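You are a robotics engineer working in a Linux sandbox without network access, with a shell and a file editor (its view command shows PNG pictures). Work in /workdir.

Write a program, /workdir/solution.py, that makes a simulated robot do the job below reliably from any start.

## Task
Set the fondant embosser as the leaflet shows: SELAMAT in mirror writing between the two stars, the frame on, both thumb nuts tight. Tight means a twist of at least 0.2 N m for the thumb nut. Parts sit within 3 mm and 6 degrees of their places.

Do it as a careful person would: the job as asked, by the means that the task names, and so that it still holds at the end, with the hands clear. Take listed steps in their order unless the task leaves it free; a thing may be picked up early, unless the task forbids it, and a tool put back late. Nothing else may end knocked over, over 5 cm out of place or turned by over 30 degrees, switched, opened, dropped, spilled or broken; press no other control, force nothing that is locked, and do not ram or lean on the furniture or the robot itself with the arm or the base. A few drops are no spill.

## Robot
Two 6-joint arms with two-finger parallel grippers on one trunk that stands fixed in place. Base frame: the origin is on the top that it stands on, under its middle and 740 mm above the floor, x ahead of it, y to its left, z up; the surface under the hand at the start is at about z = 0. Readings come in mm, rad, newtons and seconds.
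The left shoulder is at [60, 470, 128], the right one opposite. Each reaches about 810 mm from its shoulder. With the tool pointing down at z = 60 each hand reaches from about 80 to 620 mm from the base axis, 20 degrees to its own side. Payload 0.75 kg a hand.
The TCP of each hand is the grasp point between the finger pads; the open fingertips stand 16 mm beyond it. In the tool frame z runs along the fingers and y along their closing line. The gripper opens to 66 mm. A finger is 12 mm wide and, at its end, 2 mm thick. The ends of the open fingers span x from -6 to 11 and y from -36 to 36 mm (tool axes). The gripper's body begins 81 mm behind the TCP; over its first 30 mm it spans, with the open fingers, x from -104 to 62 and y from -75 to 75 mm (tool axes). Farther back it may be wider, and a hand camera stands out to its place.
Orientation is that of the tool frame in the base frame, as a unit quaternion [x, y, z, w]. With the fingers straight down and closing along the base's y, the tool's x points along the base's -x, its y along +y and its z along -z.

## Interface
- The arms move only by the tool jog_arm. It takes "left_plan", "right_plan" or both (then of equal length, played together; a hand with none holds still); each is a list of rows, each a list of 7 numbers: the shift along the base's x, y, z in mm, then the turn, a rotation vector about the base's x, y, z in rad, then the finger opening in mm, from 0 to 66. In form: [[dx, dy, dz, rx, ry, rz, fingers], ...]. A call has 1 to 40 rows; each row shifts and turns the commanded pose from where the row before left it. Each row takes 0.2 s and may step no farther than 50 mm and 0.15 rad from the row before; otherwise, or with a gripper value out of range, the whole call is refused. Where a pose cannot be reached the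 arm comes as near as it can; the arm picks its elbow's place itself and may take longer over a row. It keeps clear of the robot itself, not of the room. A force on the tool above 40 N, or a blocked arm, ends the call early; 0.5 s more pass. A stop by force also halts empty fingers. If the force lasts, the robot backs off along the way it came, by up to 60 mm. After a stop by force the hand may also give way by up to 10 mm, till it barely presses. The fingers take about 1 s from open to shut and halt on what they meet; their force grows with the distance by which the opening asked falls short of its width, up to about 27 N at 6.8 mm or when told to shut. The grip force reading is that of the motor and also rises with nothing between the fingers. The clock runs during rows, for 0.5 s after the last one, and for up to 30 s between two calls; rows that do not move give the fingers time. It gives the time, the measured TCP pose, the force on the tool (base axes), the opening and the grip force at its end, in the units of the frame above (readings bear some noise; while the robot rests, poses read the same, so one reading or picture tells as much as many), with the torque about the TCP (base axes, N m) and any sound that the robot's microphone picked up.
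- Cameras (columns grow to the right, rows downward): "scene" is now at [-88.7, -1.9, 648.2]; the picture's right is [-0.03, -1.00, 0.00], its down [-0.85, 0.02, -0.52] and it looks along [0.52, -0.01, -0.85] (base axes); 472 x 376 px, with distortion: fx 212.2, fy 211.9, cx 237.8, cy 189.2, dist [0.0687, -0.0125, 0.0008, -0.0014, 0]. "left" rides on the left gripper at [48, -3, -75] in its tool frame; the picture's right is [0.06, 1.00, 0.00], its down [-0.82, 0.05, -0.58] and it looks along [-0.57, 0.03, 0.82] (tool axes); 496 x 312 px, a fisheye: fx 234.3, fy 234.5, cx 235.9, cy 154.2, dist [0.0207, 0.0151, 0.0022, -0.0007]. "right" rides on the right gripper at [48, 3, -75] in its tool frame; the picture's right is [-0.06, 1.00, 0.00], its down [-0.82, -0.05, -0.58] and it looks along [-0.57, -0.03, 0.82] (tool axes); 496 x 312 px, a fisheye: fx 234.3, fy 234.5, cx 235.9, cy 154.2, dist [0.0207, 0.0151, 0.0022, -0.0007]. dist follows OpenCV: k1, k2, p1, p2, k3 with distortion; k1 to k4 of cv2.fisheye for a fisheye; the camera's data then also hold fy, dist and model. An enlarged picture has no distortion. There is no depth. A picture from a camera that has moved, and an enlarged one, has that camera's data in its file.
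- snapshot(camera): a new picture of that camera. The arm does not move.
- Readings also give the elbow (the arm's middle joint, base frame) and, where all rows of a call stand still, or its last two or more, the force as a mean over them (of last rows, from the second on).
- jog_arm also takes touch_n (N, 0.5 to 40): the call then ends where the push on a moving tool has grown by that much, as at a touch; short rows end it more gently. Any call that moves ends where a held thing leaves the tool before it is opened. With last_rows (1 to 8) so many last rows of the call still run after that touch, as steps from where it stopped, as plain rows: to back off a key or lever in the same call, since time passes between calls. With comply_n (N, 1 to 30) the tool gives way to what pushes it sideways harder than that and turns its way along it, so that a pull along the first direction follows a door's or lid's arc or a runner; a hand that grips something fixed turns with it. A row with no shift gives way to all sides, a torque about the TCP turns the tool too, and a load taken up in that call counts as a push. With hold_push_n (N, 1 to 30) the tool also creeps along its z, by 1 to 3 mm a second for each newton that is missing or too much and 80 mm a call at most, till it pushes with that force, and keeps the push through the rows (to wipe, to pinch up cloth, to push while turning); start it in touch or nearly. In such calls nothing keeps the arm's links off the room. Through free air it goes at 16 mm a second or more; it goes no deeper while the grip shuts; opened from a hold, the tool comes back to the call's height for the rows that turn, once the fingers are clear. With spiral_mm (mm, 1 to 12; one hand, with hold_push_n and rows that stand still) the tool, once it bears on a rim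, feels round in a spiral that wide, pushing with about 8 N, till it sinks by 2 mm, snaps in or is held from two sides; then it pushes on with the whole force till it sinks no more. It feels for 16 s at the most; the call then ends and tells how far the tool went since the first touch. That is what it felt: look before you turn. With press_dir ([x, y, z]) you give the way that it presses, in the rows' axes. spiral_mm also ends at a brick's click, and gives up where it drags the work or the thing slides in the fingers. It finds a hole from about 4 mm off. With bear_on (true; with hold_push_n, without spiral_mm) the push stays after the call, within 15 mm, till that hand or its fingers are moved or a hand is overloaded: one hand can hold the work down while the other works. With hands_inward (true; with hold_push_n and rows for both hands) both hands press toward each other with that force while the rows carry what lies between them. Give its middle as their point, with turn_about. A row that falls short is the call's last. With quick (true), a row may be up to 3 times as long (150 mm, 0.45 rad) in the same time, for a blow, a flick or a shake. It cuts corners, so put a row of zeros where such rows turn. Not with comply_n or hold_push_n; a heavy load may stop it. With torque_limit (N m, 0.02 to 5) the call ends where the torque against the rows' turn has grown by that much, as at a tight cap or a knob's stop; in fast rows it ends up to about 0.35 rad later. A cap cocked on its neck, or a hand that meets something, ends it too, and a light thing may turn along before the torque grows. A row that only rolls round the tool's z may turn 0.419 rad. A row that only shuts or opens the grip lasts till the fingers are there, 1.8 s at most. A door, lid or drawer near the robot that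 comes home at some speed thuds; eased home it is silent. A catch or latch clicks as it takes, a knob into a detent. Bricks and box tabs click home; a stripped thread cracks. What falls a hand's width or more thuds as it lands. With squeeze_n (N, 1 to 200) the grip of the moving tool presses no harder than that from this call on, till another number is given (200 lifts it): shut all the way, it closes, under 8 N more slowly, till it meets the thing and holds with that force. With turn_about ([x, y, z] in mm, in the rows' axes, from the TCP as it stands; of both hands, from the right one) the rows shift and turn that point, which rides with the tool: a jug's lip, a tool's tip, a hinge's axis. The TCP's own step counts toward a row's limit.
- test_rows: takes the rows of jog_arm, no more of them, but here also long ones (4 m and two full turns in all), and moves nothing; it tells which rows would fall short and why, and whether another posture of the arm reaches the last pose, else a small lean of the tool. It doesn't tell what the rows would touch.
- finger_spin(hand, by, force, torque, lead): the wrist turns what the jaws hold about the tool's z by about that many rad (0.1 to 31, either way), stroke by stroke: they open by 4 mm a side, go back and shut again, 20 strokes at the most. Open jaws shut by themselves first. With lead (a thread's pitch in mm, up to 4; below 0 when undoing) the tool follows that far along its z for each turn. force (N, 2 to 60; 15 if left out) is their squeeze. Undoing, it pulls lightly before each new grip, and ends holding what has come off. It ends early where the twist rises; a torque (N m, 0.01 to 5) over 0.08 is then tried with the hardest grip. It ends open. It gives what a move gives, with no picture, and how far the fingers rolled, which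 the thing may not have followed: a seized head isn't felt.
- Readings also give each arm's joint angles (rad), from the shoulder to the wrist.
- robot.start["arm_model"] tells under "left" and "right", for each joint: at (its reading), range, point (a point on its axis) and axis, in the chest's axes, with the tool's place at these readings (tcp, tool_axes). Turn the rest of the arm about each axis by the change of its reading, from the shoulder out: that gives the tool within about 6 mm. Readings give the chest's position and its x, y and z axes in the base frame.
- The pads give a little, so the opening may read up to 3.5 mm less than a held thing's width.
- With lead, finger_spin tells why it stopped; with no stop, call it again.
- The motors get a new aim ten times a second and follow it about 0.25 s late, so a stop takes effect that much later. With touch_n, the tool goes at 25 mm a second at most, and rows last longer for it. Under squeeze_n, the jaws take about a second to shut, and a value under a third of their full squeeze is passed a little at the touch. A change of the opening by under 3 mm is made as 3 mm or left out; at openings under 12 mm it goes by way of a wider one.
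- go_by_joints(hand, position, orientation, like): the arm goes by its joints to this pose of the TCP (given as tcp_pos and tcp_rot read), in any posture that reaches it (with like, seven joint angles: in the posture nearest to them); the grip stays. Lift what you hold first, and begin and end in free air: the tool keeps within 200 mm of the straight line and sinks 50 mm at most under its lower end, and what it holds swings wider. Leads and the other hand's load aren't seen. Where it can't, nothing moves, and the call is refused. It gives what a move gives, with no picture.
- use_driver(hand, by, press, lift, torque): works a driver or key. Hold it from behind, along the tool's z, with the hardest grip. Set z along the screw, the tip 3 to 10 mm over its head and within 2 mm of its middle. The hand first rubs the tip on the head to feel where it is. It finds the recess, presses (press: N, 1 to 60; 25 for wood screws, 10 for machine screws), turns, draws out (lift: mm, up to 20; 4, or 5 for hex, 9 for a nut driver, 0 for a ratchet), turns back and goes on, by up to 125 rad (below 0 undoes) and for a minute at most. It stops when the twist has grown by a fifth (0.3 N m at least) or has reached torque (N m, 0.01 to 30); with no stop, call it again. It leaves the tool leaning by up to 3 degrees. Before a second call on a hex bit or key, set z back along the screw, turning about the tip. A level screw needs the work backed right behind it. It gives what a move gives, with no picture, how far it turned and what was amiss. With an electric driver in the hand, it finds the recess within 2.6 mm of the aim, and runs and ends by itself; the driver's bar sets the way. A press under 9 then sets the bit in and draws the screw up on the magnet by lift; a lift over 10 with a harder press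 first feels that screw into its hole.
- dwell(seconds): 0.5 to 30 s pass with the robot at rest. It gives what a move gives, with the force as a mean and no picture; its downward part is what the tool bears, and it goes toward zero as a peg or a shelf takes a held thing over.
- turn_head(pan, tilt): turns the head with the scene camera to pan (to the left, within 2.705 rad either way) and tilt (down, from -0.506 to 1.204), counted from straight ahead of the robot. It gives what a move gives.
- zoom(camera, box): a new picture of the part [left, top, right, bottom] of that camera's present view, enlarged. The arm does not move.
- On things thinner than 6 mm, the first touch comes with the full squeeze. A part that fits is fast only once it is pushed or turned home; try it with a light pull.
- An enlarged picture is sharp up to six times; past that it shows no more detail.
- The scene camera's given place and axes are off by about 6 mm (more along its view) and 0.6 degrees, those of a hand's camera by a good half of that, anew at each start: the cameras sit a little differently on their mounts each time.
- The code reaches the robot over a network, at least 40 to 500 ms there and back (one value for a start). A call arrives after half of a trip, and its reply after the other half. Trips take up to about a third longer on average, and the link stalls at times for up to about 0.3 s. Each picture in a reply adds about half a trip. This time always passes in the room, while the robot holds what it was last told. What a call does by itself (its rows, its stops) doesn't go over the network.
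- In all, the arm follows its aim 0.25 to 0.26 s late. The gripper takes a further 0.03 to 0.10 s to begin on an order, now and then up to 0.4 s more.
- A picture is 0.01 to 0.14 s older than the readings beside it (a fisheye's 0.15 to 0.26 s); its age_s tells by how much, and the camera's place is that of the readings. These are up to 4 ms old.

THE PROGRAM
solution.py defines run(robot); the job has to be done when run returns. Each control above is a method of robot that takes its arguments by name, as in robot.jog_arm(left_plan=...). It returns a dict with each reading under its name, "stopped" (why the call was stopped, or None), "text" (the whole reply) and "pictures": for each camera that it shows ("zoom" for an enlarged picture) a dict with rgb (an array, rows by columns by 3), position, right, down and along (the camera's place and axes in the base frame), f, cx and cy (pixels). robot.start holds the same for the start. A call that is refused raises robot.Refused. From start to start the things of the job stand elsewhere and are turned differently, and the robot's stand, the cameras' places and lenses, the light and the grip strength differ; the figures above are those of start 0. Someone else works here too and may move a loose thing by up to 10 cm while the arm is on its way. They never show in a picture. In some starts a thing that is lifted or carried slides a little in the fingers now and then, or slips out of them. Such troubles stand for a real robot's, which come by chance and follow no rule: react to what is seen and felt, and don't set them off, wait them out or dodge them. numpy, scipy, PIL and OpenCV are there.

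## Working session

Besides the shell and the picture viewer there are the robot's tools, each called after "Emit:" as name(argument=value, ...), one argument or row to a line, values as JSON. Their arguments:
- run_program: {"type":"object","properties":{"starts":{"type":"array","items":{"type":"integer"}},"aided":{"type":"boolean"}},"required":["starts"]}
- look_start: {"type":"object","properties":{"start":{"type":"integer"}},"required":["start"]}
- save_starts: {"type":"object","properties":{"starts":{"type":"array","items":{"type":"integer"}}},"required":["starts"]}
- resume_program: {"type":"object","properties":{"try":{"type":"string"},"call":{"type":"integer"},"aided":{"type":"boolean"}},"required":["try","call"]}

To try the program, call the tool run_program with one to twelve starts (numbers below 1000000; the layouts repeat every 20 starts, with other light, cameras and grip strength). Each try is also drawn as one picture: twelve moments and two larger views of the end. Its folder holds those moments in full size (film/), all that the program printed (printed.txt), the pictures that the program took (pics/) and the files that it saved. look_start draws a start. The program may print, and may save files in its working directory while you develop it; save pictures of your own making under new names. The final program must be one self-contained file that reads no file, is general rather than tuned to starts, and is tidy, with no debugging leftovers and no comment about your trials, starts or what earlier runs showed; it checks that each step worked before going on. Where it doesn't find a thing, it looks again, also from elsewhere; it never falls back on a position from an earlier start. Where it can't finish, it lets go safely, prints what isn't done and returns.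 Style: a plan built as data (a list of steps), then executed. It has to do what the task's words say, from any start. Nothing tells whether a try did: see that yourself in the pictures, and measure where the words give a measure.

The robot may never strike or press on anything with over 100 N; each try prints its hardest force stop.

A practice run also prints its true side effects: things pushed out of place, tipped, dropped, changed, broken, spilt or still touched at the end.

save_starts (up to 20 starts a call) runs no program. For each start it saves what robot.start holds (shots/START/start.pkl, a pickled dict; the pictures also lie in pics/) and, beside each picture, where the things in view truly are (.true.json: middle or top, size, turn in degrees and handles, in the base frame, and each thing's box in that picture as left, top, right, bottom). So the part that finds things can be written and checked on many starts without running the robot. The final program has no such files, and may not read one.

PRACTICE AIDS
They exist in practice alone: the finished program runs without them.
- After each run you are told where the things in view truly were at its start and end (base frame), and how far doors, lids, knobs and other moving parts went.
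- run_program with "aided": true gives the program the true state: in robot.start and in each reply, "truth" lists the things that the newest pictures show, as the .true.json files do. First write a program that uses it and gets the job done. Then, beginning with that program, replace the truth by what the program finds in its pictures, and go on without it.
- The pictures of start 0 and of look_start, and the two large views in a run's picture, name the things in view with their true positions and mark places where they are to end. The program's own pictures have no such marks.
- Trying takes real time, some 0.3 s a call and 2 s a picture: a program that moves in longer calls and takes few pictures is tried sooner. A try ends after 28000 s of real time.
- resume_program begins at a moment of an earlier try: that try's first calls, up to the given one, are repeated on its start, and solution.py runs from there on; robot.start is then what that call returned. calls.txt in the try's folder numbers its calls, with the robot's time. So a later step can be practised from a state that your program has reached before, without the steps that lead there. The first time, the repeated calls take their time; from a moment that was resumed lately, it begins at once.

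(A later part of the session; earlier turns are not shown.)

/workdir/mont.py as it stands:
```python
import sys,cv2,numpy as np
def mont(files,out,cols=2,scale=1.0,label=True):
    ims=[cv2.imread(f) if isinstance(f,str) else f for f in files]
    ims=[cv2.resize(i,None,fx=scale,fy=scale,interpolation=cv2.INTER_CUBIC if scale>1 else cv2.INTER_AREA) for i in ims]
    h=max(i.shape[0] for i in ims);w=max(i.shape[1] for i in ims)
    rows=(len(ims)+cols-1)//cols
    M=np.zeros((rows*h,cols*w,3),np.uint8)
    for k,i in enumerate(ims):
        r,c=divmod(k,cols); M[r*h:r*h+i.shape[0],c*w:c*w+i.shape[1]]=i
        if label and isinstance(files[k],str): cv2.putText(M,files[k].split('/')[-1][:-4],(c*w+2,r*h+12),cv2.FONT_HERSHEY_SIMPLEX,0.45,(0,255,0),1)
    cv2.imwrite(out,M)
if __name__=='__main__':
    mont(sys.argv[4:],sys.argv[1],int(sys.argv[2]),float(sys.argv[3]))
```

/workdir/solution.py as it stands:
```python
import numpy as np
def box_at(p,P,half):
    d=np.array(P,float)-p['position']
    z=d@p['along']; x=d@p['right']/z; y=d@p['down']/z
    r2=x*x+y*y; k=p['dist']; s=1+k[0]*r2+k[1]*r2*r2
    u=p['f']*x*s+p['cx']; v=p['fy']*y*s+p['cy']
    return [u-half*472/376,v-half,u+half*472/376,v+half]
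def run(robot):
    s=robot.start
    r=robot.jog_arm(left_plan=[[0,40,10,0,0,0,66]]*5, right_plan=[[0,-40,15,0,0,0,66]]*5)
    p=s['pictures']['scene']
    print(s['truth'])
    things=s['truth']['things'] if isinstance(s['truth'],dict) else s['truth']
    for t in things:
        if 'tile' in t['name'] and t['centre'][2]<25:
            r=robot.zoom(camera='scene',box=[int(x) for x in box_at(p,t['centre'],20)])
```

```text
truly, at the end (base frame, mm): star tile middle [214.0, 88.0, 26.0], turned 114.0 degrees; letter t tile middle [159.0, -325.0, 10.0], turned 17.0 degrees; letter a tile middle [376.0, 164.0, 26.0], turned -109.0 degrees; letter m tile middle [345.0, -245.0, 26.0], turned -93.0 degrees; letter a tile middle [185.0, 284.0, 26.0], turned -68.0 degrees; letter l tile middle [205.0, -177.0, 26.0], turned 158.0 degrees; letter e tile middle [416.0, 238.0, 26.0], turned 131.0 degrees; letter s tile middle [352.0, 205.0, 26.0], turned 104.0 degrees; star tile middle [327.0, -407.0, 26.0], turned -157.0 degrees; clamp frame middle [425.0, -35.0, 28.0], turned -90.0 degrees; thumb nut middle [425.0, -245.0, 24.0], turned 180.0 degrees; thumb nut middle [440.0, -296.0, 24.0], turned 134.0 degrees; fondant embosser leaflet middle [613.0, -152.0, 133.0], turned -83.0 degrees; embosser bed middle [305.0, -35.0, 34.0], turned -90.0 degrees; embosser work board middle [325.0, -35.0, 12.0], turned -90.0 degrees
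[{'name': 'star tile', 'centre': [214.0, 88.0, 26.0], 'size': [20.0, 34.0, 24.0], 'yaw': 114.0, 'tilt': 0, 'foot_top_z': [14.0, 39.0]}, {'name': 'letter t tile', 'centre': [159.0, -325.0, 10.0], 'size': [20.0, 34.0, 24.0], 'yaw': 17.0, 'tilt': 90, 'foot_top_z': [0.0, 20.0]}, {'name': 'letter a tile', 'centre': [376.0, 164.0, 26.0], 'size': [20.0, 34.0, 24.0], 'yaw': -109.0, 'tilt': 0, 'foot_top_z': [14.0, 39.0]}, {'name': 'letter m tile', 'centre': [345.0, -245.0, 26.0], 'size': [20.0, 34.0, 24.0], 'yaw': -93.0, 'tilt': 0, 'foot_top_z': [14.0, 39.0]}, {'name': 'letter a tile', 'centre': [185.0, 284.0, 26.0], 'size': [20.0, 34.0, 24.0], 'yaw': -68.0, 'tilt': 0, 'foot_top_z': [14.0, 39.0]}, {'name': 'letter l tile', 'centre': [205.0, -177.0, 26.0], 'size': [20.0, 34.0, 24.0], 'yaw': 158.0, 'tilt': 0, 'foot_top_z': [14.0, 39.0]}, {'name': 'letter e tile', 'centre': [416.0, 238.0, 26.0], 'size': [20.0, 34.0, 24.0], 'yaw': 131.0, 'tilt': 0, 'foot_top_z': [14.0, 39.0]}, {'name': 'letter s tile', 'centre': [352.0, 205.0, 26.0], 'size': [20.0, 34.0, 24.0], 'yaw': 104.0, 'tilt': 0, 'foot_top_z': [14.0, 39.0]}, {'name': 'star tile', 'centre': [327.0, -407.0, 26.0], 'size': [20.0, 34.0, 24.0], 'yaw': -157.0, 'tilt': 0, 'foot_top_z': [14.0, 39.0]}, {'name': 'clamp frame', 'centre': [425.0, -35.0, 28.0], 'size': [310.0, 52.0, 8.0], 'yaw': -90.0, 'tilt': 0, 'foot_top_z': [24.0, 32.0]}, {'name': 'thumb nut', 'centre': [425.0, -245.0, 24.0], 'size': [27.0, 27.0, 20.0], 'yaw': 180.0, 'tilt': 0, 'foot_top_z': [14.0, 34.0]}, {'name': 'thumb nut', 'centre': [440.0, -296.0, 24.0], 'size': [27.0, 27.0, 20.0], 'yaw': 134.0, 'tilt': 0, 'foot_top_z': [14.0, 34.0]}, {'name': 'embosser bed', 'centre': [305.0, -35.0, 34.0], 'size': [320.0, 80.0, 41.0], 'yaw': -90.0, 'tilt': 0, 'foot_top_z': [14.0,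 55.0]}, {'name': 'embosser work board', 'centre': [325.0, -35.0, 12.0], 'size': [840.0, 300.0, 24.0], 'yaw': -90.0, 'tilt': 0, 'foot_top_z': [0.0, 24.0]}, {'name': 'fondant embosser leaflet', 'centre': [613.0, -152.0, 133.0], 'size': [420.0, 193.0, 265.0], 'yaw': -83.0, 'tilt': 0, 'foot_top_z': [0.0, 265.0]}]

start 14: the program ran to its end; ended at 2 s after 2 calls; force stops 0; side effects: none; picture: runs/004_start14/film.png
truly, at the start (base frame, mm): star tile middle [159.0, 84.0, 19.0], turned -130.0 degrees; letter t tile middle [241.0, -396.0, 26.0], turned 16.0 degrees; letter a tile middle [345.0, 175.0, 26.0], turned -87.0 degrees; letter m tile middle [304.0, -249.0, 26.0], turned 167.0 degrees; letter a tile middle [204.0, 195.0, 26.0], turned -154.0 degrees; letter l tile middle [202.0, -321.0, 26.0], turned 42.0 degrees; letter e tile middle [444.0, 228.0, 26.0], turned 74.0 degrees; letter s tile middle [314.0, 293.0, 26.0], turned -146.0 degrees; star tile middle [287.0, -406.0, 26.0], turned -9.0 degrees; clamp frame middle [425.0, -35.0, 28.0], turned -90.0 degrees; thumb nut middle [425.0, -245.0, 24.0], turned 180.0 degrees; thumb nut middle [425.0, -310.0, 24.0], turned 180.0 degrees; embosser bed middle [305.0, -35.0, 34.0], turned -90.0 degrees; embosser work board middle [325.0, -35.0, 12.0], turned -90.0 degrees; fondant embosser leaflet middle [614.0, -136.0, 133.0], turned -93.0 degrees
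truly, at the end (base frame, mm): star tile middle [159.0, 84.0, 19.0], turned -130.0 degrees; letter t tile middle [241.0, -396.0, 26.0], turned 16.0 degrees; letter a tile middle [345.0, 175.0, 26.0], turned -87.0 degrees; letter m tile middle [304.0, -249.0, 26.0], turned 167.0 degrees; letter a tile middle [204.0, 195.0, 26.0], turned -154.0 degrees; letter l tile middle [202.0, -321.0, 26.0], turned 42.0 degrees; letter e tile middle [444.0, 228.0, 26.0], turned 74.0 degrees; letter s tile middle [314.0, 293.0, 26.0], turned -146.0 degrees; star tile middle [287.0, -406.0, 26.0], turned -9.0 degrees; clamp frame middle [425.0, -35.0, 28.0], turned -90.0 degrees; thumb nut middle [425.0, -245.0, 24.0], turned 180.0 degrees; thumb nut middle [425.0, -310.0, 24.0], turned 180.0 degrees; fondant embosser leaflet middle [614.0, -136.0, 133.0], turned -93.0 degrees; embosser bed middle [305.0, -35.0, 34.0], turned -90.0 degrees; embosser work board middle [325.0, -35.0, 12.0], turned -90.0 degrees
[{'name': 'star tile', 'centre': [159.0, 84.0, 19.0], 'size': [20.0, 34.0, 24.0], 'yaw': -130.0, 'tilt': 29, 'foot_top_z': [-1.0, 39.0]}, {'name': 'letter t tile', 'centre': [241.0, -396.0, 26.0], 'size': [20.0, 34.0, 24.0], 'yaw': 16.0, 'tilt': 0, 'foot_top_z': [14.0, 39.0]}, {'name': 'letter a tile', 'centre': [345.0, 175.0, 26.0], 'size': [20.0, 34.0, 24.0], 'yaw': -87.0, 'tilt': 0, 'foot_top_z': [14.0, 39.0]}, {'name': 'letter m tile', 'centre': [304.0, -249.0, 26.0], 'size': [20.0, 34.0, 24.0], 'yaw': 167.0, 'tilt': 0, 'foot_top_z': [14.0, 39.0]}, {'name': 'letter a tile', 'centre': [204.0, 195.0, 26.0], 'size': [20.0, 34.0, 24.0], 'yaw': -154.0, 'tilt': 0, 'foot_top_z': [14.0, 39.0]}, {'name': 'letter l tile', 'centre': [202.0, -321.0, 26.0], 'size': [20.0, 34.0, 24.0],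 'yaw': 42.0, 'tilt': 0, 'foot_top_z': [14.0, 39.0]}, {'name': 'letter e tile', 'centre': [444.0, 228.0, 26.0], 'size': [20.0, 34.0, 24.0], 'yaw': 74.0, 'tilt': 0, 'foot_top_z': [14.0, 39.0]}, {'name': 'letter s tile', 'centre': [314.0, 293.0, 26.0], 'size': [20.0, 34.0, 24.0], 'yaw': -146.0, 'tilt': 0, 'foot_top_z': [14.0, 39.0]}, {'name': 'star tile', 'centre': [287.0, -406.0, 26.0], 'size': [20.0, 34.0, 24.0], 'yaw': -9.0, 'tilt': 0, 'foot_top_z': [14.0, 39.0]}, {'name': 'clamp frame', 'centre': [425.0, -35.0, 28.0], 'size': [310.0, 52.0, 8.0], 'yaw': -90.0, 'tilt': 0, 'foot_top_z': [24.0, 32.0]}, {'name': 'thumb nut', 'centre': [425.0, -245.0, 24.0], 'size': [27.0, 27.0, 20.0], 'yaw': 180.0, 'tilt': 0, 'foot_top_z': [14.0, 34.0]}, {'name': 'thumb nut', 'centre': [425.0, -310.0, 24.0], 'size': [27.0, 27.0, 20.0], 'yaw': 180.0, 'tilt': 0, 'foot_top_z': [14.0, 34.0]}, {'name': 'embosser bed', 'centre': [305.0, -35.0, 34.0], 'size': [320.0, 80.0, 41.0], 'yaw': -90.0, 'tilt': 0, 'foot_top_z': [14.0, 55.0]}, {'name': 'embosser work board', 'centre': [325.0, -35.0, 12.0], 'size': [840.0, 300.0, 24.0], 'yaw': -90.0, 'tilt': 0, 'foot_top_z': [0.0, 24.0]}, {'name': 'fondant embosser leaflet', 'centre': [614.0, -136.0, 133.0], 'size': [420.0, 193.0, 265.0], 'yaw': -93.0, 'tilt': 0, 'foot_top_z': [0.0, 265.0]}]

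start 15: the program ran to its end; ended at 2 s after 2 calls; force stops 0; side effects: none; picture: runs/004_start15/film.png
truly, at the start (base frame, mm): star tile middle [256.0, 297.0, 26.0], turned -1.0 degrees; letter t tile middle [231.0, -336.0, 26.0], turned 11.0 degrees; letter a tile middle [414.0, 157.0, 26.0], turned -81.0 degrees; letter m tile middle [345.0, -245.0, 26.0], turned -93.0 degrees; letter a tile middle [160.0, 211.0, 19.0], turned 89.0 degrees; letter l tile middle [197.0, -184.0, 26.0], turned -162.0 degrees; letter e tile middle [311.0, 298.0, 26.0], turned -101.0 degrees; letter s tile middle [321.0, 214.0, 26.0], turned 8.0 degrees; star tile middle [391.0, -405.0, 26.0], turned 62.0 degrees; clamp frame middle [425.0, -35.0, 28.0], turned -90.0 degrees; thumb nut middle [425.0, -245.0, 24.0], turned 180.0 degrees; thumb nut middle [425.0, -310.0, 24.0], turned 180.0 degrees; embosser bed middle [305.0, -35.0, 34.0], turned -90.0 degrees; embosser work board middle [325.0, -35.0, 12.0], turned -90.0 degrees; fondant embosser leaflet middle [596.0, -4.0, 133.0], turned -90.0 degrees
truly, at the end (base frame, mm): star tile middle [256.0, 297.0, 26.0], turned -1.0 degrees; letter t tile middle [231.0, -336.0, 26.0], turned 11.0 degrees; letter a tile middle [414.0, 157.0, 26.0], turned -81.0 degrees; letter m tile middle [345.0, -245.0, 26.0], turned -93.0 degrees; letter a tile middle [160.0, 211.0, 19.0], turned 89.0 degrees; letter l tile middle [197.0, -184.0, 26.0], turned -162.0 degrees; letter e tile middle [311.0, 298.0, 26.0], turned -101.0 degrees; letter s tile middle [321.0, 214.0, 26.0], turned 8.0 degrees; star tile middle [391.0, -405.0, 26.0], turned 62.0 degrees; clamp frame middle [425.0, -35.0, 28.0],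 turned -90.0 degrees; thumb nut middle [425.0, -245.0, 24.0], turned 180.0 degrees; thumb nut middle [425.0, -310.0, 24.0], turned 180.0 degrees; embosser bed middle [305.0, -35.0, 34.0], turned -90.0 degrees; embosser work board middle [325.0, -35.0, 12.0], turned -90.0 degrees
[{'name': 'star tile', 'centre': [256.0, 297.0, 26.0], 'size': [20.0, 34.0, 24.0], 'yaw': -1.0, 'tilt': 0, 'foot_top_z': [14.0, 39.0]}, {'name': 'letter t tile', 'centre': [231.0, -336.0, 26.0], 'size': [20.0, 34.0, 24.0], 'yaw': 11.0, 'tilt': 0, 'foot_top_z': [14.0, 39.0]}, {'name': 'letter a tile', 'centre': [414.0, 157.0, 26.0], 'size': [20.0, 34.0, 24.0], 'yaw': -81.0, 'tilt': 0, 'foot_top_z': [14.0, 39.0]}, {'name': 'letter m tile', 'centre': [345.0, -245.0, 26.0], 'size': [20.0, 34.0, 24.0], 'yaw': -93.0, 'tilt': 0, 'foot_top_z': [14.0, 39.0]}, {'name': 'letter a tile', 'centre': [160.0, 211.0, 19.0], 'size': [20.0, 34.0, 24.0], 'yaw': 89.0, 'tilt': 33, 'foot_top_z': [-1.0, 39.0]}, {'name': 'letter l tile', 'centre': [197.0, -184.0, 26.0], 'size': [20.0, 34.0, 24.0], 'yaw': -162.0, 'tilt': 0, 'foot_top_z': [14.0, 39.0]}, {'name': 'letter e tile', 'centre': [311.0, 298.0, 26.0], 'size': [20.0, 34.0, 24.0], 'yaw': -101.0, 'tilt': 0, 'foot_top_z': [14.0, 39.0]}, {'name': 'letter s tile', 'centre': [321.0, 214.0, 26.0], 'size': [20.0, 34.0, 24.0], 'yaw': 8.0, 'tilt': 0, 'foot_top_z': [14.0, 39.0]}, {'name': 'star tile', 'centre': [391.0, -405.0, 26.0], 'size': [20.0, 34.0, 24.0], 'yaw': 62.0, 'tilt': 0, 'foot_top_z': [14.0, 39.0]}, {'name': 'clamp frame', 'centre': [425.0, -35.0, 28.0], 'size': [310.0, 52.0, 8.0], 'yaw': -90.0, 'tilt': 0, 'foot_top_z': [24.0, 32.0]}, {'name': 'thumb nut', 'centre': [425.0, -245.0, 24.0], 'size': [27.0, 27.0, 20.0], 'yaw': 180.0, 'tilt': 0, 'foot_top_z': [14.0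, 34.0]}, {'name': 'thumb nut', 'centre': [425.0, -310.0, 24.0], 'size': [27.0, 27.0, 20.0], 'yaw': 180.0, 'tilt': 0, 'foot_top_z': [14.0, 34.0]}, {'name': 'embosser bed', 'centre': [305.0, -35.0, 34.0], 'size': [320.0, 80.0, 41.0], 'yaw': -90.0, 'tilt': 0, 'foot_top_z': [14.0, 55.0]}, {'name': 'embosser work board', 'centre': [325.0, -35.0, 12.0], 'size': [840.0, 300.0, 24.0], 'yaw': -90.0, 'tilt': 0, 'foot_top_z': [0.0, 24.0]}, {'name': 'fondant embosser leaflet', 'centre': [596.0, -4.0, 133.0], 'size': [420.0, 193.0, 265.0], 'yaw': -90.0, 'tilt': 0, 'foot_top_z': [0.0, 265.0]}]

start 17: the program ran to its end; ended at 2 s after 2 calls; force stops 0; side effects: none; picture: runs/004_start17/film.png
truly, at the start (base frame, mm): star tile middle [177.0, 102.0, 26.0], turned 175.0 degrees; letter t tile middle [219.0, -22.0, 26.0], turned 82.0 degrees; letter a tile middle [301.0, 231.0, 26.0], turned 94.0 degrees; letter m tile middle [330.0, -176.0, 26.0], turned 179.0 degrees; letter a tile middle [234.0, 126.0, 26.0], turned -20.0 degrees; letter l tile middle [201.0, -161.0, 26.0], turned 38.0 degrees; letter e tile middle [506.0, 298.0, 10.0], turned 135.0 degrees; letter s tile middle [399.0, 374.0, 26.0], turned 55.0 degrees; star tile middle [442.0, -357.0, 26.0], turned 81.0 degrees; clamp frame middle [425.0, 15.0, 28.0], turned -90.0 degrees; thumb nut middle [429.0, -176.0, 24.0], turned -136.0 degrees; thumb nut middle [425.0, -241.0, 24.0], turned 60.0 degrees; embosser bed middle [305.0, 15.0, 34.0], turned -90.0 degrees; embosser work board middle [325.0, 15.0, 12.0], turned -90.0 degrees; fondant embosser leaflet middle [602.0, 54.0, 133.0], turned -94.0 degrees
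truly, at the end (base frame, mm): star tile middle [177.0, 102.0, 26.0], turned 175.0 degrees; letter t tile middle [219.0, -22.0, 26.0], turned 82.0 degrees; letter a tile middle [301.0, 231.0, 26.0], turned 94.0 degrees; letter m tile middle [330.0, -176.0, 26.0], turned 179.0 degrees; letter a tile middle [234.0, 126.0, 26.0], turned -20.0 degrees; letter l tile middle [201.0, -161.0, 26.0], turned 38.0 degrees; letter e tile middle [506.0, 298.0, 10.0], turned 135.0 degrees; letter s tile middle [399.0, 374.0, 26.0], turned 55.0 degrees; star tile middle [442.0, -357.0, 26.0], turned 81.0 degrees; clamp frame middle [425.0, 15.0, 28.0], turned -90.0 degrees; thumb nut middle [429.0, -176.0, 24.0], turned -136.0 degrees; thumb nut middle [425.0, -241.0, 24.0], turned 60.0 degrees; embosser bed middle [305.0, 15.0, 34.0], turned -90.0 degrees; embosser work board middle [325.0, 15.0, 12.0], turned -90.0 degrees
[{'name': 'star tile', 'centre': [177.0, 102.0, 26.0], 'size': [20.0, 34.0, 24.0], 'yaw': 175.0, 'tilt': 0, 'foot_top_z': [14.0, 39.0]}, {'name': 'letter t tile', 'centre': [219.0, -22.0, 26.0], 'size': [20.0, 34.0, 24.0], 'yaw': 82.0, 'tilt': 0, 'foot_top_z': [14.0, 39.0]}, {'name': 'letter a tile', 'centre': [301.0, 231.0, 26.0], 'size': [20.0, 34.0, 24.0], 'yaw': 94.0, 'tilt': 0, 'foot_top_z': [14.0, 39.0]}, {'name': 'letter m tile', 'centre': [330.0, -176.0, 26.0], 'size': [20.0, 34.0, 24.0], 'yaw': 179.0, 'tilt': 0, 'foot_top_z': [14.0, 39.0]}, {'name': 'letter a tile', 'centre': [234.0, 126.0, 26.0], 'size': [20.0, 34.0, 24.0], 'yaw': -20.0, 'tilt': 0, 'foot_top_z': [14.0, 39.0]}, {'name': 'letter l tile', 'centre': [201.0, -161.0, 26.0], 'size': [20.0, 34.0, 24.0], 'yaw': 38.0, 'tilt': 0, 'foot_top_z': [14.0, 39.0]}, {'name': 'letter e tile', 'centre':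 [506.0, 298.0, 10.0], 'size': [20.0, 34.0, 24.0], 'yaw': 135.0, 'tilt': 90, 'foot_top_z': [0.0, 20.0]}, {'name': 'letter s tile', 'centre': [399.0, 374.0, 26.0], 'size': [20.0, 34.0, 24.0], 'yaw': 55.0, 'tilt': 0, 'foot_top_z': [14.0, 39.0]}, {'name': 'star tile', 'centre': [442.0, -357.0, 26.0], 'size': [20.0, 34.0, 24.0], 'yaw': 81.0, 'tilt': 0, 'foot_top_z': [14.0, 39.0]}, {'name': 'clamp frame', 'centre': [425.0, 15.0, 28.0], 'size': [310.0, 52.0, 8.0], 'yaw': -90.0, 'tilt': 0, 'foot_top_z': [24.0, 32.0]}, {'name': 'thumb nut', 'centre': [429.0, -176.0, 24.0], 'size': [27.0, 27.0, 20.0], 'yaw': -136.0, 'tilt': 0, 'foot_top_z': [14.0, 34.0]}, {'name': 'thumb nut', 'centre': [425.0, -241.0, 24.0], 'size': [27.0, 27.0, 20.0], 'yaw': 60.0, 'tilt': 0, 'foot_top_z': [14.0, 34.0]}, {'name': 'embosser bed', 'centre': [305.0, 15.0, 34.0], 'size': [320.0, 80.0, 41.0], 'yaw': -90.0, 'tilt': 0, 'foot_top_z': [14.0, 55.0]}, {'name': 'embosser work board', 'centre': [325.0, 15.0, 12.0], 'size': [840.0, 300.0, 24.0], 'yaw': -90.0, 'tilt': 0, 'foot_top_z': [0.0, 24.0]}, {'name': 'fondant embosser leaflet', 'centre': [602.0, 54.0, 133.0], 'size': [420.0, 193.0, 265.0], 'yaw': -94.0, 'tilt': 0, 'foot_top_z': [0.0, 265.0]}]

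start 18: the program ran to its end; ended at 3 s after 2 calls; force stops 0; side effects: none; picture: runs/004_start18/film.png
truly, at the start (base frame, mm): star tile middle [177.0, 167.0, 26.0], turned 26.0 degrees; letter t tile middle [229.0, -64.0, 26.0], turned -169.0 degrees; letter a tile middle [379.0, 147.0, 26.0], turned -105.0 degrees; letter m tile middle [285.0, -248.0, 26.0], turned 92.0 degrees; letter a tile middle [197.0, 66.0, 26.0], turned -93.0 degrees; letter l tile middle [156.0, -134.0, 18.0], turned -101.0 degrees; letter e tile middle [397.0, 294.0, 26.0], turned -87.0 degrees; letter s tile middle [311.0, 295.0, 26.0], turned 155.0 degrees; star tile middle [291.0, -363.0, 26.0], turned -52.0 degrees; clamp frame middle [425.0, -35.0, 28.0], turned -90.0 degrees; thumb nut middle [425.0, -245.0, 24.0], turned 180.0 degrees; thumb nut middle [425.0, -310.0, 24.0], turned 180.0 degrees; embosser bed middle [305.0, -35.0, 34.0], turned -90.0 degrees; embosser work board middle [325.0, -35.0, 12.0], turned -90.0 degrees; fondant embosser leaflet middle [612.0, -65.0, 133.0], turned -90.0 degrees
truly, at the end (base frame, mm): star tile middle [177.0, 167.0, 26.0], turned 26.0 degrees; letter t tile middle [229.0, -64.0, 26.0], turned -169.0 degrees; letter a tile middle [379.0, 147.0, 26.0], turned -105.0 degrees; letter m tile middle [285.0, -248.0, 26.0], turned 92.0 degrees; letter a tile middle [197.0, 66.0, 26.0], turned -93.0 degrees; letter l tile middle [156.0, -134.0, 18.0], turned -101.0 degrees; letter e tile middle [397.0, 294.0, 26.0], turned -87.0 degrees; letter s tile middle [311.0, 295.0, 26.0], turned 155.0 degrees; star tile middle [291.0, -363.0, 26.0], turned -52.0 degrees; clamp frame middle [425.0, -35.0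, 28.0], turned -90.0 degrees; thumb nut middle [425.0, -245.0, 24.0], turned 180.0 degrees; thumb nut middle [425.0, -310.0, 24.0], turned 180.0 degrees; embosser bed middle [305.0, -35.0, 34.0], turned -90.0 degrees; embosser work board middle [325.0, -35.0, 12.0], turned -90.0 degrees; fondant embosser leaflet middle [612.0, -65.0, 133.0], turned -90.0 degrees
[{'name': 'star tile', 'centre': [177.0, 167.0, 26.0], 'size': [20.0, 34.0, 24.0], 'yaw': 26.0, 'tilt': 0, 'foot_top_z': [14.0, 39.0]}, {'name': 'letter t tile', 'centre': [229.0, -64.0, 26.0], 'size': [20.0, 34.0, 24.0], 'yaw': -169.0, 'tilt': 0, 'foot_top_z': [14.0, 39.0]}, {'name': 'letter a tile', 'centre': [379.0, 147.0, 26.0], 'size': [20.0, 34.0, 24.0], 'yaw': -105.0, 'tilt': 0, 'foot_top_z': [14.0, 39.0]}, {'name': 'letter m tile', 'centre': [285.0, -248.0, 26.0], 'size': [20.0, 34.0, 24.0], 'yaw': 92.0, 'tilt': 0, 'foot_top_z': [14.0, 39.0]}, {'name': 'letter a tile', 'centre': [197.0, 66.0, 26.0], 'size': [20.0, 34.0, 24.0], 'yaw': -93.0, 'tilt': 0, 'foot_top_z': [14.0, 39.0]}, {'name': 'letter l tile', 'centre': [156.0, -134.0, 18.0], 'size': [20.0, 34.0, 24.0], 'yaw': -101.0, 'tilt': 28, 'foot_top_z': [0.0, 37.0]}, {'name': 'letter e tile', 'centre': [397.0, 294.0, 26.0], 'size': [20.0, 34.0, 24.0], 'yaw': -87.0, 'tilt': 0, 'foot_top_z': [14.0, 39.0]}, {'name': 'letter s tile', 'centre': [311.0, 295.0, 26.0], 'size': [20.0, 34.0, 24.0], 'yaw': 155.0, 'tilt': 0, 'foot_top_z': [14.0, 39.0]}, {'name': 'star tile', 'centre': [291.0, -363.0, 26.0], 'size': [20.0, 34.0, 24.0], 'yaw': -52.0, 'tilt': 0, 'foot_top_z': [14.0, 39.0]}, {'name': 'clamp frame', 'centre': [425.0, -35.0, 28.0], 'size': [310.0, 52.0, 8.0], 'yaw': -90.0, 'tilt': 0, 'foot_top_z': [24.0, 32.0]}, {'name': 'thumb nut', 'centre': [425.0, -245.0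, 24.0], 'size': [27.0, 27.0, 20.0], 'yaw': 180.0, 'tilt': 0, 'foot_top_z': [14.0, 34.0]}, {'name': 'thumb nut', 'centre': [425.0, -310.0, 24.0], 'size': [27.0, 27.0, 20.0], 'yaw': 180.0, 'tilt': 0, 'foot_top_z': [14.0, 34.0]}, {'name': 'embosser bed', 'centre': [305.0, -35.0, 34.0], 'size': [320.0, 80.0, 41.0], 'yaw': -90.0, 'tilt': 0, 'foot_top_z': [14.0, 55.0]}, {'name': 'embosser work board', 'centre': [325.0, -35.0, 12.0], 'size': [840.0, 300.0, 24.0], 'yaw': -90.0, 'tilt': 0, 'foot_top_z': [0.0, 24.0]}, {'name': 'fondant embosser leaflet', 'centre': [612.0, -65.0, 133.0], 'size': [420.0, 193.0, 265.0], 'yaw': -90.0, 'tilt': 0, 'foot_top_z': [0.0, 265.0]}]
```

```bash
cd /workdir; python3 - <<'EOF'
import glob,cv2
from mont import mont
fs=[]
for s in [3,5,6,7,8,10,14,15,17,18]:
    for f in sorted(glob.glob(f'runs/004_start{s}/pics/*zoom.png')):
        i=cv2.imread(f)[38:338,86:386].copy(); cv2.putText(i,str(s),(2,14),cv2.FONT_HERSHEY_SIMPLEX,0.5,(0,255,0),1); fs.append(i)
mont(fs,'tmp/a.png',5,1.0)
EOF
```

```text
(no output)
```

View /workdir/tmp/a.png

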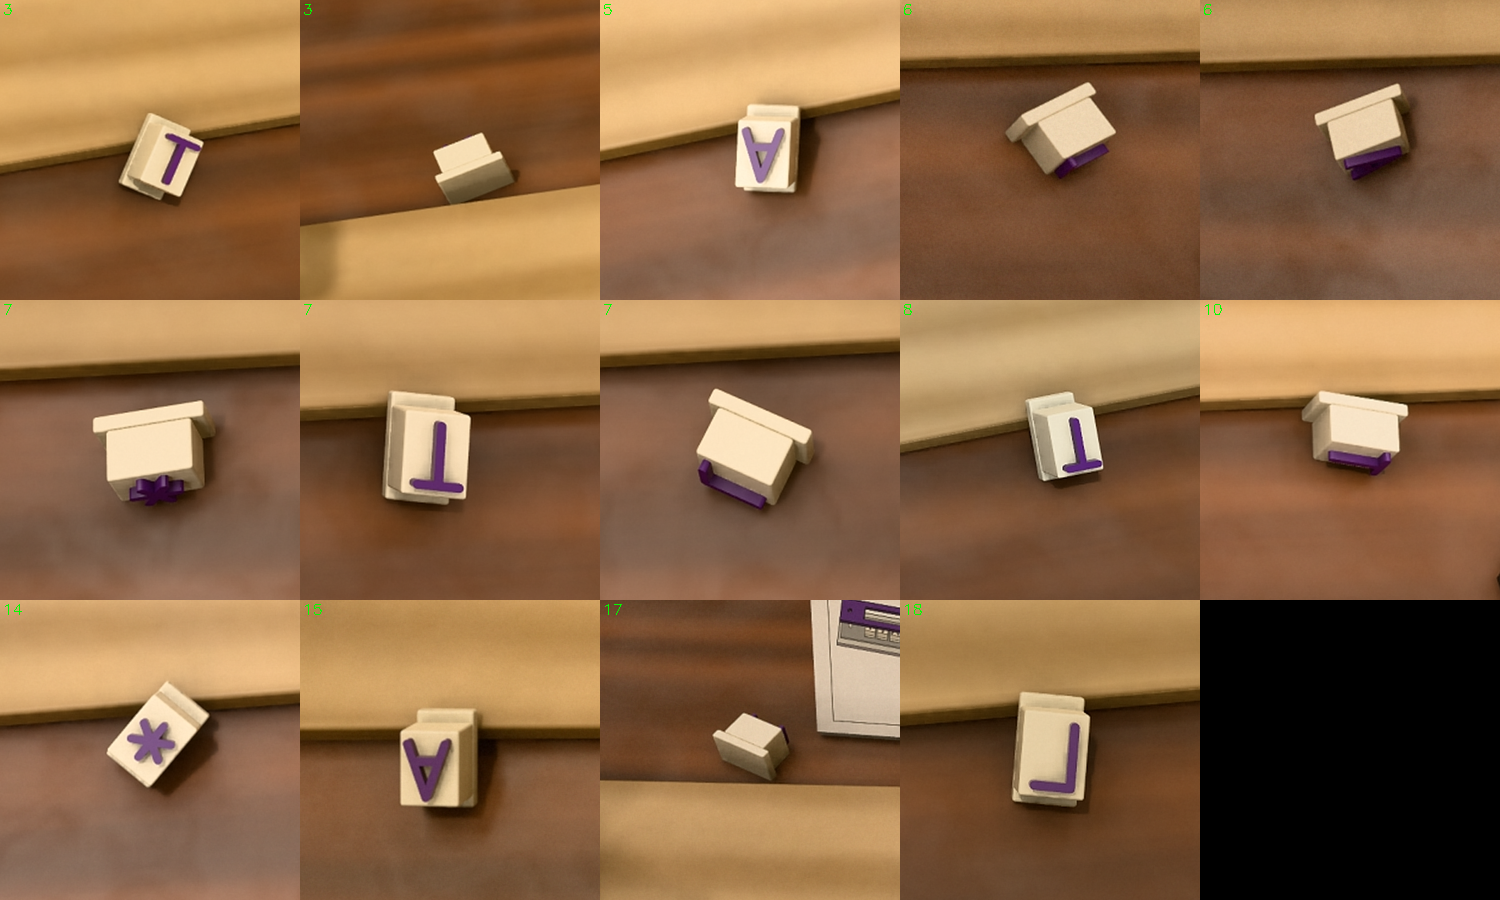

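```bash
cd /workdir
cat > lib0.py <<'EOF'
import numpy as np, pickle, cv2
from scipy.spatial.transform import Rotation as Rot
def pose(R=None,p=(0,0,0)):
    T=np.eye(4)
    if R is not None: T[:3,:3]=R
    T[:3,3]=p; return T
def rv(v): return Rot.from_rotvec(v).as_matrix()
def down(yaw):
    return rv([0,0,yaw])@np.diag([-1.,1,-1])
LOG=[]
class Rob:
    def __init__(s,robot):
        s.r=robot; s.last=robot.start; s.grip={'left':66,'right':66}
    def call(s,name,**kw):
        r=getattr(s.r,name)(**kw)
        if 'left_tcp_pos' in r: s.last=r
        LOG.append((name,kw,r,{k:v for k,v in s.last.items() if k not in('pictures','text','truth')}))
        return r
    def T(s,h): return pose(Rot.from_quat(s.last[h+'_tcp_rot']).as_matrix(),s.last[h+'_tcp_pos'])
    def step(s,h,d,w=(0,0,0),g=None,mm=40,still=0,**kw):
        if g is not None: s.grip[h]=g
        n=int(max(1,np.ceil(np.linalg.norm(d)/mm),np.ceil(np.linalg.norm(w)/0.14)))
        rows=[[float(x) for x in list(np.array(d)/n)+list(np.array(w)/n)+[s.grip[h]]]]*n+[[0,0,0,0,0,0,s.grip[h]]]*still
        return s.call('jog_arm',**{h+'_plan':rows},**kw)
    def go(s,h,T,**kw):
        C=s.T(h)
        return s.step(h,T[:3,3]-C[:3,3],Rot.from_matrix(T[:3,:3]@C[:3,:3].T).as_rotvec(),**kw)
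    def save(s): pickle.dump(LOG,open('log.pkl','wb'))
EOF
cat lib0.py > solution.py; cat >> solution.py <<'EOF'
def run(robot):
    R=Rob(robot); out=open('out.txt','w')
    def show(tag,h='right'):
        l=R.last; print(tag,l['time'],l[h+'_tcp_pos'],np.round(np.degrees(Rot.from_matrix(R.T(h)[:3,:3]@down(np.pi/2).T).as_rotvec()),2),l[h+'_contact_force'],l[h+'_joint angles'],l['stopped'],list(l['pictures']),file=out)
    R.step('left',[0,200,50])
    R.go('right',pose(down(np.pi/2),[305,-80,110])); show('go')
    R.step('right',[0,0,0]); show('still')
    R.step('right',[0,0,0],still=5); show('still')
    for ax in range(3):
        for sg in (1,-1):
            for k in range(8):
                d=np.zeros(3); d[ax]=sg*1.0
                R.step('right',d); show(f'ax{ax} {sg}')
    r=R.call('snapshot',camera='right')
    r=R.call('zoom',camera='right',box=[124,78,372,234]); print(r['text'],{k:v for k,v in r['pictures']['zoom'].items() if k!='rgb'},r['pictures']['zoom']['rgb'].shape,file=out)
    r=R.call('zoom',camera='right',box=[0,0,248,156]); print(r['text'],{k:v for k,v in r['pictures']['zoom'].items() if k!='rgb'},file=out)
    R.step('right',[0,0,0],g=26); show('g26')
    r=R.call('snapshot',camera='right')
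    r=R.call('zoom',camera='right',box=[124,78,372,234])
    R.step('right',[0,0,0],g=0); show('g0')
    r=R.call('snapshot',camera='right')
    r=R.call('zoom',camera='right',box=[124,78,372,234])
    print(R.last['text'],file=out)
    R.save()
EOF
```

```text
(no output)
```

Emit:
run_program(
  starts=[0],
)

```text
start 0: the program ran to its end; ended at 51 s after 61 calls; force stops 0; side effects: none; picture: runs/005_start0/film.png
truly, at the start (base frame, mm): star tile middle [230.0, 268.0, 26.0], turned 48.0 degrees; letter t tile middle [239.0, -301.0, 26.0], turned 96.0 degrees; letter a tile middle [428.0, 157.0, 26.0], turned -172.0 degrees; letter m tile middle [352.0, -236.0, 26.0], turned -39.0 degrees; letter a tile middle [191.0, 4.0, 26.0], turned 34.0 degrees; letter l tile middle [188.0, -104.0, 26.0], turned 164.0 degrees; letter e tile middle [389.0, 216.0, 26.0], turned -17.0 degrees; letter s tile middle [366.0, 272.0, 26.0], turned 110.0 degrees; star tile middle [368.0, -285.0, 26.0], turned -92.0 degrees; clamp frame middle [425.0, -35.0, 28.0], turned -90.0 degrees; thumb nut middle [425.0, -245.0, 24.0], turned 180.0 degrees; thumb nut middle [425.0, -310.0, 24.0], turned 180.0 degrees; embosser bed middle [305.0, -35.0, 34.0], turned -90.0 degrees; embosser work board middle [325.0, -35.0, 12.0], turned -90.0 degrees; fondant embosser leaflet middle [642.0, -19.0, 133.0], turned -89.0 degrees
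truly, at the end (base frame, mm): star tile middle [230.0, 268.0, 26.0], turned 48.0 degrees; letter t tile middle [239.0, -301.0, 26.0], turned 96.0 degrees; letter a tile middle [428.0, 157.0, 26.0], turned -172.0 degrees; letter m tile middle [352.0, -236.0, 26.0], turned -39.0 degrees; letter a tile middle [191.0, 4.0, 26.0], turned 34.0 degrees; letter l tile middle [188.0, -104.0, 26.0], turned 164.0 degrees; letter e tile middle [389.0, 216.0, 26.0], turned -17.0 degrees; letter s tile middle [366.0, 272.0, 26.0], turned 110.0 degrees; star tile middle [368.0, -285.0, 26.0], turned -92.0 degrees; clamp frame middle [425.0, -35.0, 28.0], turned -90.0 degrees; thumb nut middle [425.0, -245.0, 24.0], turned 180.0 degrees; thumb nut middle [425.0, -310.0, 24.0], turned 180.0 degrees; embosser bed middle [305.0, -35.0, 34.0], turned -90.0 degrees; embosser work board middle [325.0, -35.0, 12.0], turned -90.0 degrees; fondant embosser leaflet middle [642.0, -19.0, 133.0], turned -89.0 degrees
```

```bash
cd /workdir; ls runs/005_start0 runs/005_start0/pics; cut -c1-330 runs/005_start0/out.txt; python3 mont.py tmp/a.png 3 1.0 $(ls runs/005_start0/pics/0[5-9]*.png)
```

```text
runs/005_start0:
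calls.txt
film
film.png
log.pkl
out.txt
pics
printed.txt
solution.py

runs/005_start0/pics:
000_left.json
000_left.png
000_right.json
000_right.png
000_scene.json
000_scene.png
061_right.json
061_right.png
062_zoom.json
062_zoom.png
063_zoom.json
063_zoom.png
065_right.json
065_right.png
066_zoom.json
066_zoom.png
069_right.json
069_right.png
070_zoom.json
070_zoom.png
go 4.8 [306.1, -83.7, 118.0] [ 0.57  1.05 -0.49] [0.9, 1.0, 2.8] [0.995, 0.377, 0.0, 1.421, 0.019, 1.346, -0.572] None []
still 5.7 [306.0, -83.7, 117.5] [ 0.65  0.97 -0.16] [0.1, 1.0, 1.9] [0.995, 0.377, 0.0, 1.421, 0.021, 1.346, -0.578] None []
still 7.5 [306.0, -83.7, 117.5] [ 0.65  0.97 -0.16] [0.8, 1.4, 2.3] [0.995, 0.377, 0.0, 1.421, 0.021, 1.346, -0.578] None []
ax0 1 8.3 [305.9, -83.7, 117.0] [ 0.49  1.13 -0.16] [-1.1, -1.4, 1.1] [0.995, 0.379, 0.0, 1.421, 0.021, 1.346, -0.578] None []
ax0 1 9.2 [306.1, -83.9, 115.6] [0.41 1.22 0.  ] [-2.9, -3.5, -0.4] [0.995, 0.382, 0.0, 1.421, 0.021, 1.346, -0.581] None []
ax0 1 10.0 [305.7, -83.5, 113.8] [0.16 1.3  0.  ] [-4.4, -5.2, -1.3] [0.995, 0.386, 0.0, 1.421, 0.021, 1.346, -0.581] None []
ax0 1 10.8 [306.3, -83.7, 112.9] [0.16 1.3  0.08] [-3.7, -5.9, -2.2] [0.995, 0.389, 0.0, 1.419, 0.021, 1.346, -0.583] None []
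ax0 1 11.6 [306.8, -83.9, 112.8] [0.16 1.3  0.08] [-3.6, -5.7, -1.1] [0.993, 0.389, 0.0, 1.419, 0.021, 1.346, -0.585] None []
ax0 1 12.4 [307.2, -83.5, 112.8] [0.16 1.3  0.08] [-3.9, -6.0, -0.3] [0.993, 0.391, 0.0, 1.415, 0.021, 1.346, -0.585] None []
ax0 1 13.2 [308.5, -83.8, 112.7] [0.16 1.3  0.08] [-3.5, -5.8, -2.1] [0.99, 0.393, 0.0, 1.415, 0.021, 1.346, -0.588] None []
ax0 1 14.1 [309.2, -83.0, 112.7] [0.16 1.3  0.08] [-3.9, -5.3, -2.2] [0.99, 0.394, 0.0, 1.412, 0.021, 1.346, -0.588] None []
ax0 -1 14.9 [309.6, -83.2, 112.7] [0.16 1.3  0.08] [-1.7, -3.1, -0.1] [0.99, 0.394, 0.0, 1.41, 0.021, 1.346, -0.59] None []
ax0 -1 15.7 [309.6, -83.2, 112.7] [0.16 1.3  0.08] [-2.1, -2.9, -0.1] [0.99, 0.394, 0.0, 1.41, 0.021, 1.346, -0.59] None []
ax0 -1 16.6 [309.6, -83.1, 112.7] [0.16 1.3  0.08] [-0.5, -1.7, 0.4] [0.99, 0.394, 0.0, 1.41, 0.021, 1.346, -0.59] None []
ax0 -1 17.4 [309.5, -83.1, 112.7] [0.16 1.3  0.  ] [0.0, 0.5, 0.6] [0.99, 0.394, 0.0, 1.41, 0.021, 1.346, -0.588] None []
ax0 -1 18.3 [308.8, -82.6, 112.7] [0.16 1.3  0.08] [1.7, 1.1, 0.6] [0.991, 0.394, 0.0, 1.41, 0.021, 1.346, -0.586] None []
ax0 -1 19.1 [307.2, -81.8, 112.6] [0.16 1.3  0.  ] [2.2, 3.3, 2.1] [0.995, 0.394, 0.0, 1.41, 0.021, 1.346, -0.583] None []
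ax0 -1 19.9 [306.6, -81.3, 112.7] [0.16 1.3  0.  ] [0.4, 1.1, 1.0] [0.997, 0.394, 0.0, 1.41, 0.021, 1.346, -0.581] None []
ax0 -1 20.7 [306.0, -81.8, 111.9] [0.   1.46 0.  ] [1.2, 2.0, 3.5] [0.997, 0.394, 0.0, 1.414, 0.021, 1.346, -0.579] None []
ax1 1 21.6 [305.8, -81.9, 111.7] [0.   1.46 0.  ] [1.1, 0.7, 1.3] [0.997, 0.394, 0.0, 1.414, 0.021, 1.346, -0.579] None []
ax1 1 22.4 [305.8, -81.9, 111.7] [0.   1.46 0.  ] [1.4, 1.9, 0.8] [0.997, 0.394, 0.0, 1.414, 0.021, 1.346, -0.579] None []
ax1 1 23.2 [305.0, -81.8, 111.5] [0.   1.46 0.  ] [-0.1, -1.2, 0.1] [0.998, 0.394, 0.0, 1.414, 0.021, 1.346, -0.579] None []
ax1 1 24.1 [304.3, -80.6, 112.0] [0.08 1.38 0.  ] [-3.4, -5.6, -1.0] [1.002, 0.394, 0.0, 1.414, 0.021, 1.346, -0.574] None []
ax1 1 24.9 [304.2, -79.3, 113.1] [0.16 1.3  0.  ] [-3.3, -5.5, -2.3] [1.004, 0.396, 0.0, 1.408, 0.021, 1.347, -0.574] None []
ax1 1 25.7 [304.2, -79.3, 113.1] [0.16 1.3  0.  ] [-3.5, -6.4, -1.7] [1.004, 0.396, 0.0, 1.408, 0.021, 1.347, -0.572] None []
ax1 1 26.6 [303.4, -78.1, 112.2] [0.16 1.3  0.  ] [-2.8, -4.7, -1.2] [1.007, 0.398, 0.0, 1.405, 0.021, 1.347, -0.571] None []
ax1 1 27.4 [303.1, -76.9, 112.2] [0.16 1.3  0.  ] [-3.4, -5.6, -1.1] [1.007, 0.401, 0.0, 1.401, 0.021, 1.347, -0.569] None []
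ax1 -1 28.2 [303.1, -76.7, 112.2] [0.16 1.3  0.  ] [-4.6, -6.1, -2.6] [1.009, 0.401, 0.0, 1.401, 0.021, 1.347, -0.569] None []
ax1 -1 29.1 [303.1, -76.7, 112.2] [0.16 1.3  0.  ] [-3.2, -3.9, -0.7] [1.009, 0.401, 0.0, 1.401, 0.021, 1.347, -0.569] None []
ax1 -1 29.9 [303.1, -76.7, 112.2] [0.16 1.3  0.  ] [-0.6, 0.5, 1.2] [1.009, 0.401, 0.0, 1.4, 0.021, 1.347, -0.569] None []
ax1 -1 30.7 [302.5, -77.8, 110.9] [0.   1.46 0.  ] [1.7, 2.6, 0.9] [1.009, 0.401, 0.0, 1.405, 0.021, 1.347, -0.569] None []
ax1 -1 31.5 [302.6, -78.1, 110.3] [0.   1.46 0.16] [0.6, 3.2, 2.3] [1.009, 0.401, 0.0, 1.407, 0.021, 1.347, -0.569] None []
ax1 -1 32.4 [303.2, -79.1, 109.9] [-0.16  1.46  0.16] [1.9, 4.1, 2.3] [1.005, 0.401, 0.0, 1.408, 0.021, 1.347, -0.572] None []
ax1 -1 33.2 [303.2, -79.2, 109.8] [-0.24  1.54  0.16] [2.3, 3.8, 2.1] [1.005, 0.401, 0.0, 1.41, 0.021, 1.347, -0.572] None []
ax1 -1 34.0 [302.8, -80.5, 108.1] [-0.4   1.7   0.08] [1.9, 4.4, 0.9] [1.004, 0.401, 0.0, 1.415, 0.021, 1.346, -0.574] None []
ax2 1 34.8 [303.5, -81.4, 107.9] [-0.4   1.7   0.08] [2.1, 5.4, 1.6] [1.002, 0.401, 0.0, 1.415, 0.021, 1.346, -0.576] None []
ax2 1 35.6 [303.5, -81.4, 107.9] [-0.4   1.7   0.08] [1.7, 4.5, 0.4] [1.002, 0.401, 0.0, 1.415, 0.021, 1.346, -0.576] None []
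ax2 1 36.5 [303.5, -81.4, 107.9] [-0.4   1.7   0.08] [3.0, 3.5, 1.3] [1.002, 0.401, 0.0, 1.415, 0.021, 1.346, -0.576] None []
ax2 1 37.3 [303.3, -81.7, 107.9] [-0.57  1.7   0.  ] [2.2, 2.7, 0.3] [1.002, 0.401, 0.0, 1.415, 0.021, 1.347, -0.576] None []
ax2 1 38.1 [302.8, -82.5, 107.9] [-0.65  1.95  0.08] [0.6, 0.1, -2.0] [1.002, 0.401, 0.0, 1.415, 0.021, 1.353, -0.576] None []
ax2 1 39.0 [302.3, -83.2, 108.0] [-0.89  2.03  0.  ] [-2.6, -2.5, -3.1] [1.002, 0.401, 0.0, 1.415, 0.021, 1.358, -0.576] None []
ax2 1 39.8 [302.0, -83.6, 108.1] [-1.13  2.11  0.  ] [-1.8, -1.9, -3.3] [1.002, 0.401, 0.0, 1.415, 0.021, 1.36, -0.576] None []
ax2 1 40.6 [302.1, -83.7, 108.8] [-1.13  2.11  0.  ] [-2.2, -1.4, -3.7] [1.002, 0.401, 0.0, 1.412, 0.021, 1.363, -0.576] None []
ax2 -1 41.4 [302.1, -83.7, 108.9] [-1.13  2.11  0.  ] [0.3, 0.4, -2.4] [1.002, 0.401, 0.0, 1.412, 0.021, 1.365, -0.576] None []
ax2 -1 42.3 [302.1, -83.7, 108.9] [-1.13  2.11  0.  ] [0.5, 1.9, -0.6] [1.002, 0.401, 0.0, 1.412, 0.021, 1.365, -0.576] None []
ax2 -1 43.1 [302.1, -83.7, 108.9] [-1.13  2.11  0.  ] [1.4, 2.2, -0.6] [1.002, 0.401, 0.0, 1.412, 0.021, 1.365, -0.576] None []
ax2 -1 43.9 [302.8, -82.5, 108.8] [-0.81  1.95  0.08] [3.7, 4.5, 0.8] [1.002, 0.401, 0.0, 1.412, 0.021, 1.358, -0.576] None []
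ax2 -1 44.8 [302.9, -82.3, 108.1] [-0.73  1.86  0.  ] [3.3, 5.3, 0.5] [1.002, 0.401, 0.0, 1.415, 0.021, 1.353, -0.576] None []
ax2 -1 45.6 [302.9, -82.2, 107.8] [-0.65  1.78  0.  ] [2.6, 5.1, 0.0] [1.002, 0.401, 0.0, 1.417, 0.021, 1.351, -0.576] None []
ax2 -1 46.4 [303.6, -82.1, 107.1] [-0.57  1.7   0.16] [2.0, 4.9, 1.0] [1.002, 0.401, 0.0, 1.419, 0.021, 1.346, -0.576] None []
ax2 -1 47.2 [303.7, -81.9, 107.0] [-0.41  1.7   0.16] [2.7, 3.2, 1.4] [1.002, 0.401, 0.0, 1.419, 0.021, 1.344, -0.576] None []
1.75 times; it has an f, cx and cy of its own {'position': array([ 302.6, -128.2,  180.9]), 'right': array([-0.9978,  0.0592,  0.0295]), 'down': array([0.0655, 0.8209, 0.5674]), 'along': array([ 0.0093,  0.5681, -0.8229]), 'f': 409.4, 'cx': 218.9, 'cy': 243.8, 'age_s': 0.238} (496, 496, 3)
0.96 times; it has an f, cx and cy of its own {'position': array([ 302.6, -128.2,  180.9]), 'right': array([-0.9978,  0.0592,  0.0295]), 'down': array([0.0655, 0.8209, 0.5674]), 'along': array([ 0.0093,  0.5681, -0.8229]), 'f': 225.1, 'cx': 482.4, 'cy': 482.4, 'age_s': 0.229}
g26 49.2 [303.3, -82.4, 107.0] [-0.65  1.78  0.16] [-0.9, -1.3, -1.5] [1.002, 0.401, 0.0, 1.419, 0.021, 1.347, -0.576] None []
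g0 50.8 [303.4, -82.5, 106.0] [-0.57  1.7   0.08] [3.5, 4.6, 1.9] [1.002, 0.401, 0.0, 1.422, 0.021, 1.342, -0.576] None []
time: 50.8
left_tcp_pos: [309.9, 376.3, 311.0]
left_tcp_rot: [-0.001, 1.0, 0.001, -0.005]
left_contact_force: [4.4, -1.6, 2.0]
left_mean force: [3.96, -2.19, 2.58]
left_wrist_torque: [-0.06, -0.15, 0.02]
left_gripper_width: 66.0
left_finger_force: 0.0
left_joint angles: [0.356, -0.264, 0.0, 1.573, 0.003, 1.843, 0.358]
left_elbow: [40.9, 477.1, 433.1]
right_tcp_pos: [303.4, -82.5, 106.0]
right_tcp_rot: [0.708, -0.707, -0.007, 0.014]
right_contact_force: [3.5, 4.6, 1.9]
right_mean force: [1.91, 2.79, 0.78]
right_wrist_torque: [-0.13, 0.08, 0.01]
right_gripper_width: 0.0
right_finger_force: 21.5
right_joint angles: [1.002, 0.401, 0.0, 1.422, 0.021, 1.342, -0.576]
right_elbow: [153.1, -325.0, 381.1]
right joints allow a turn about the tool's z of: [3.491, -2.443]
chest position: [-0.1, 0.1, 127.8]
chest axes: [[1.0, 0.0, 0.0], [0.0, 1.0, 0.0], [0.0, 0.0, 1.0]]
head pan, tilt: [-0.028, 1.021]
```

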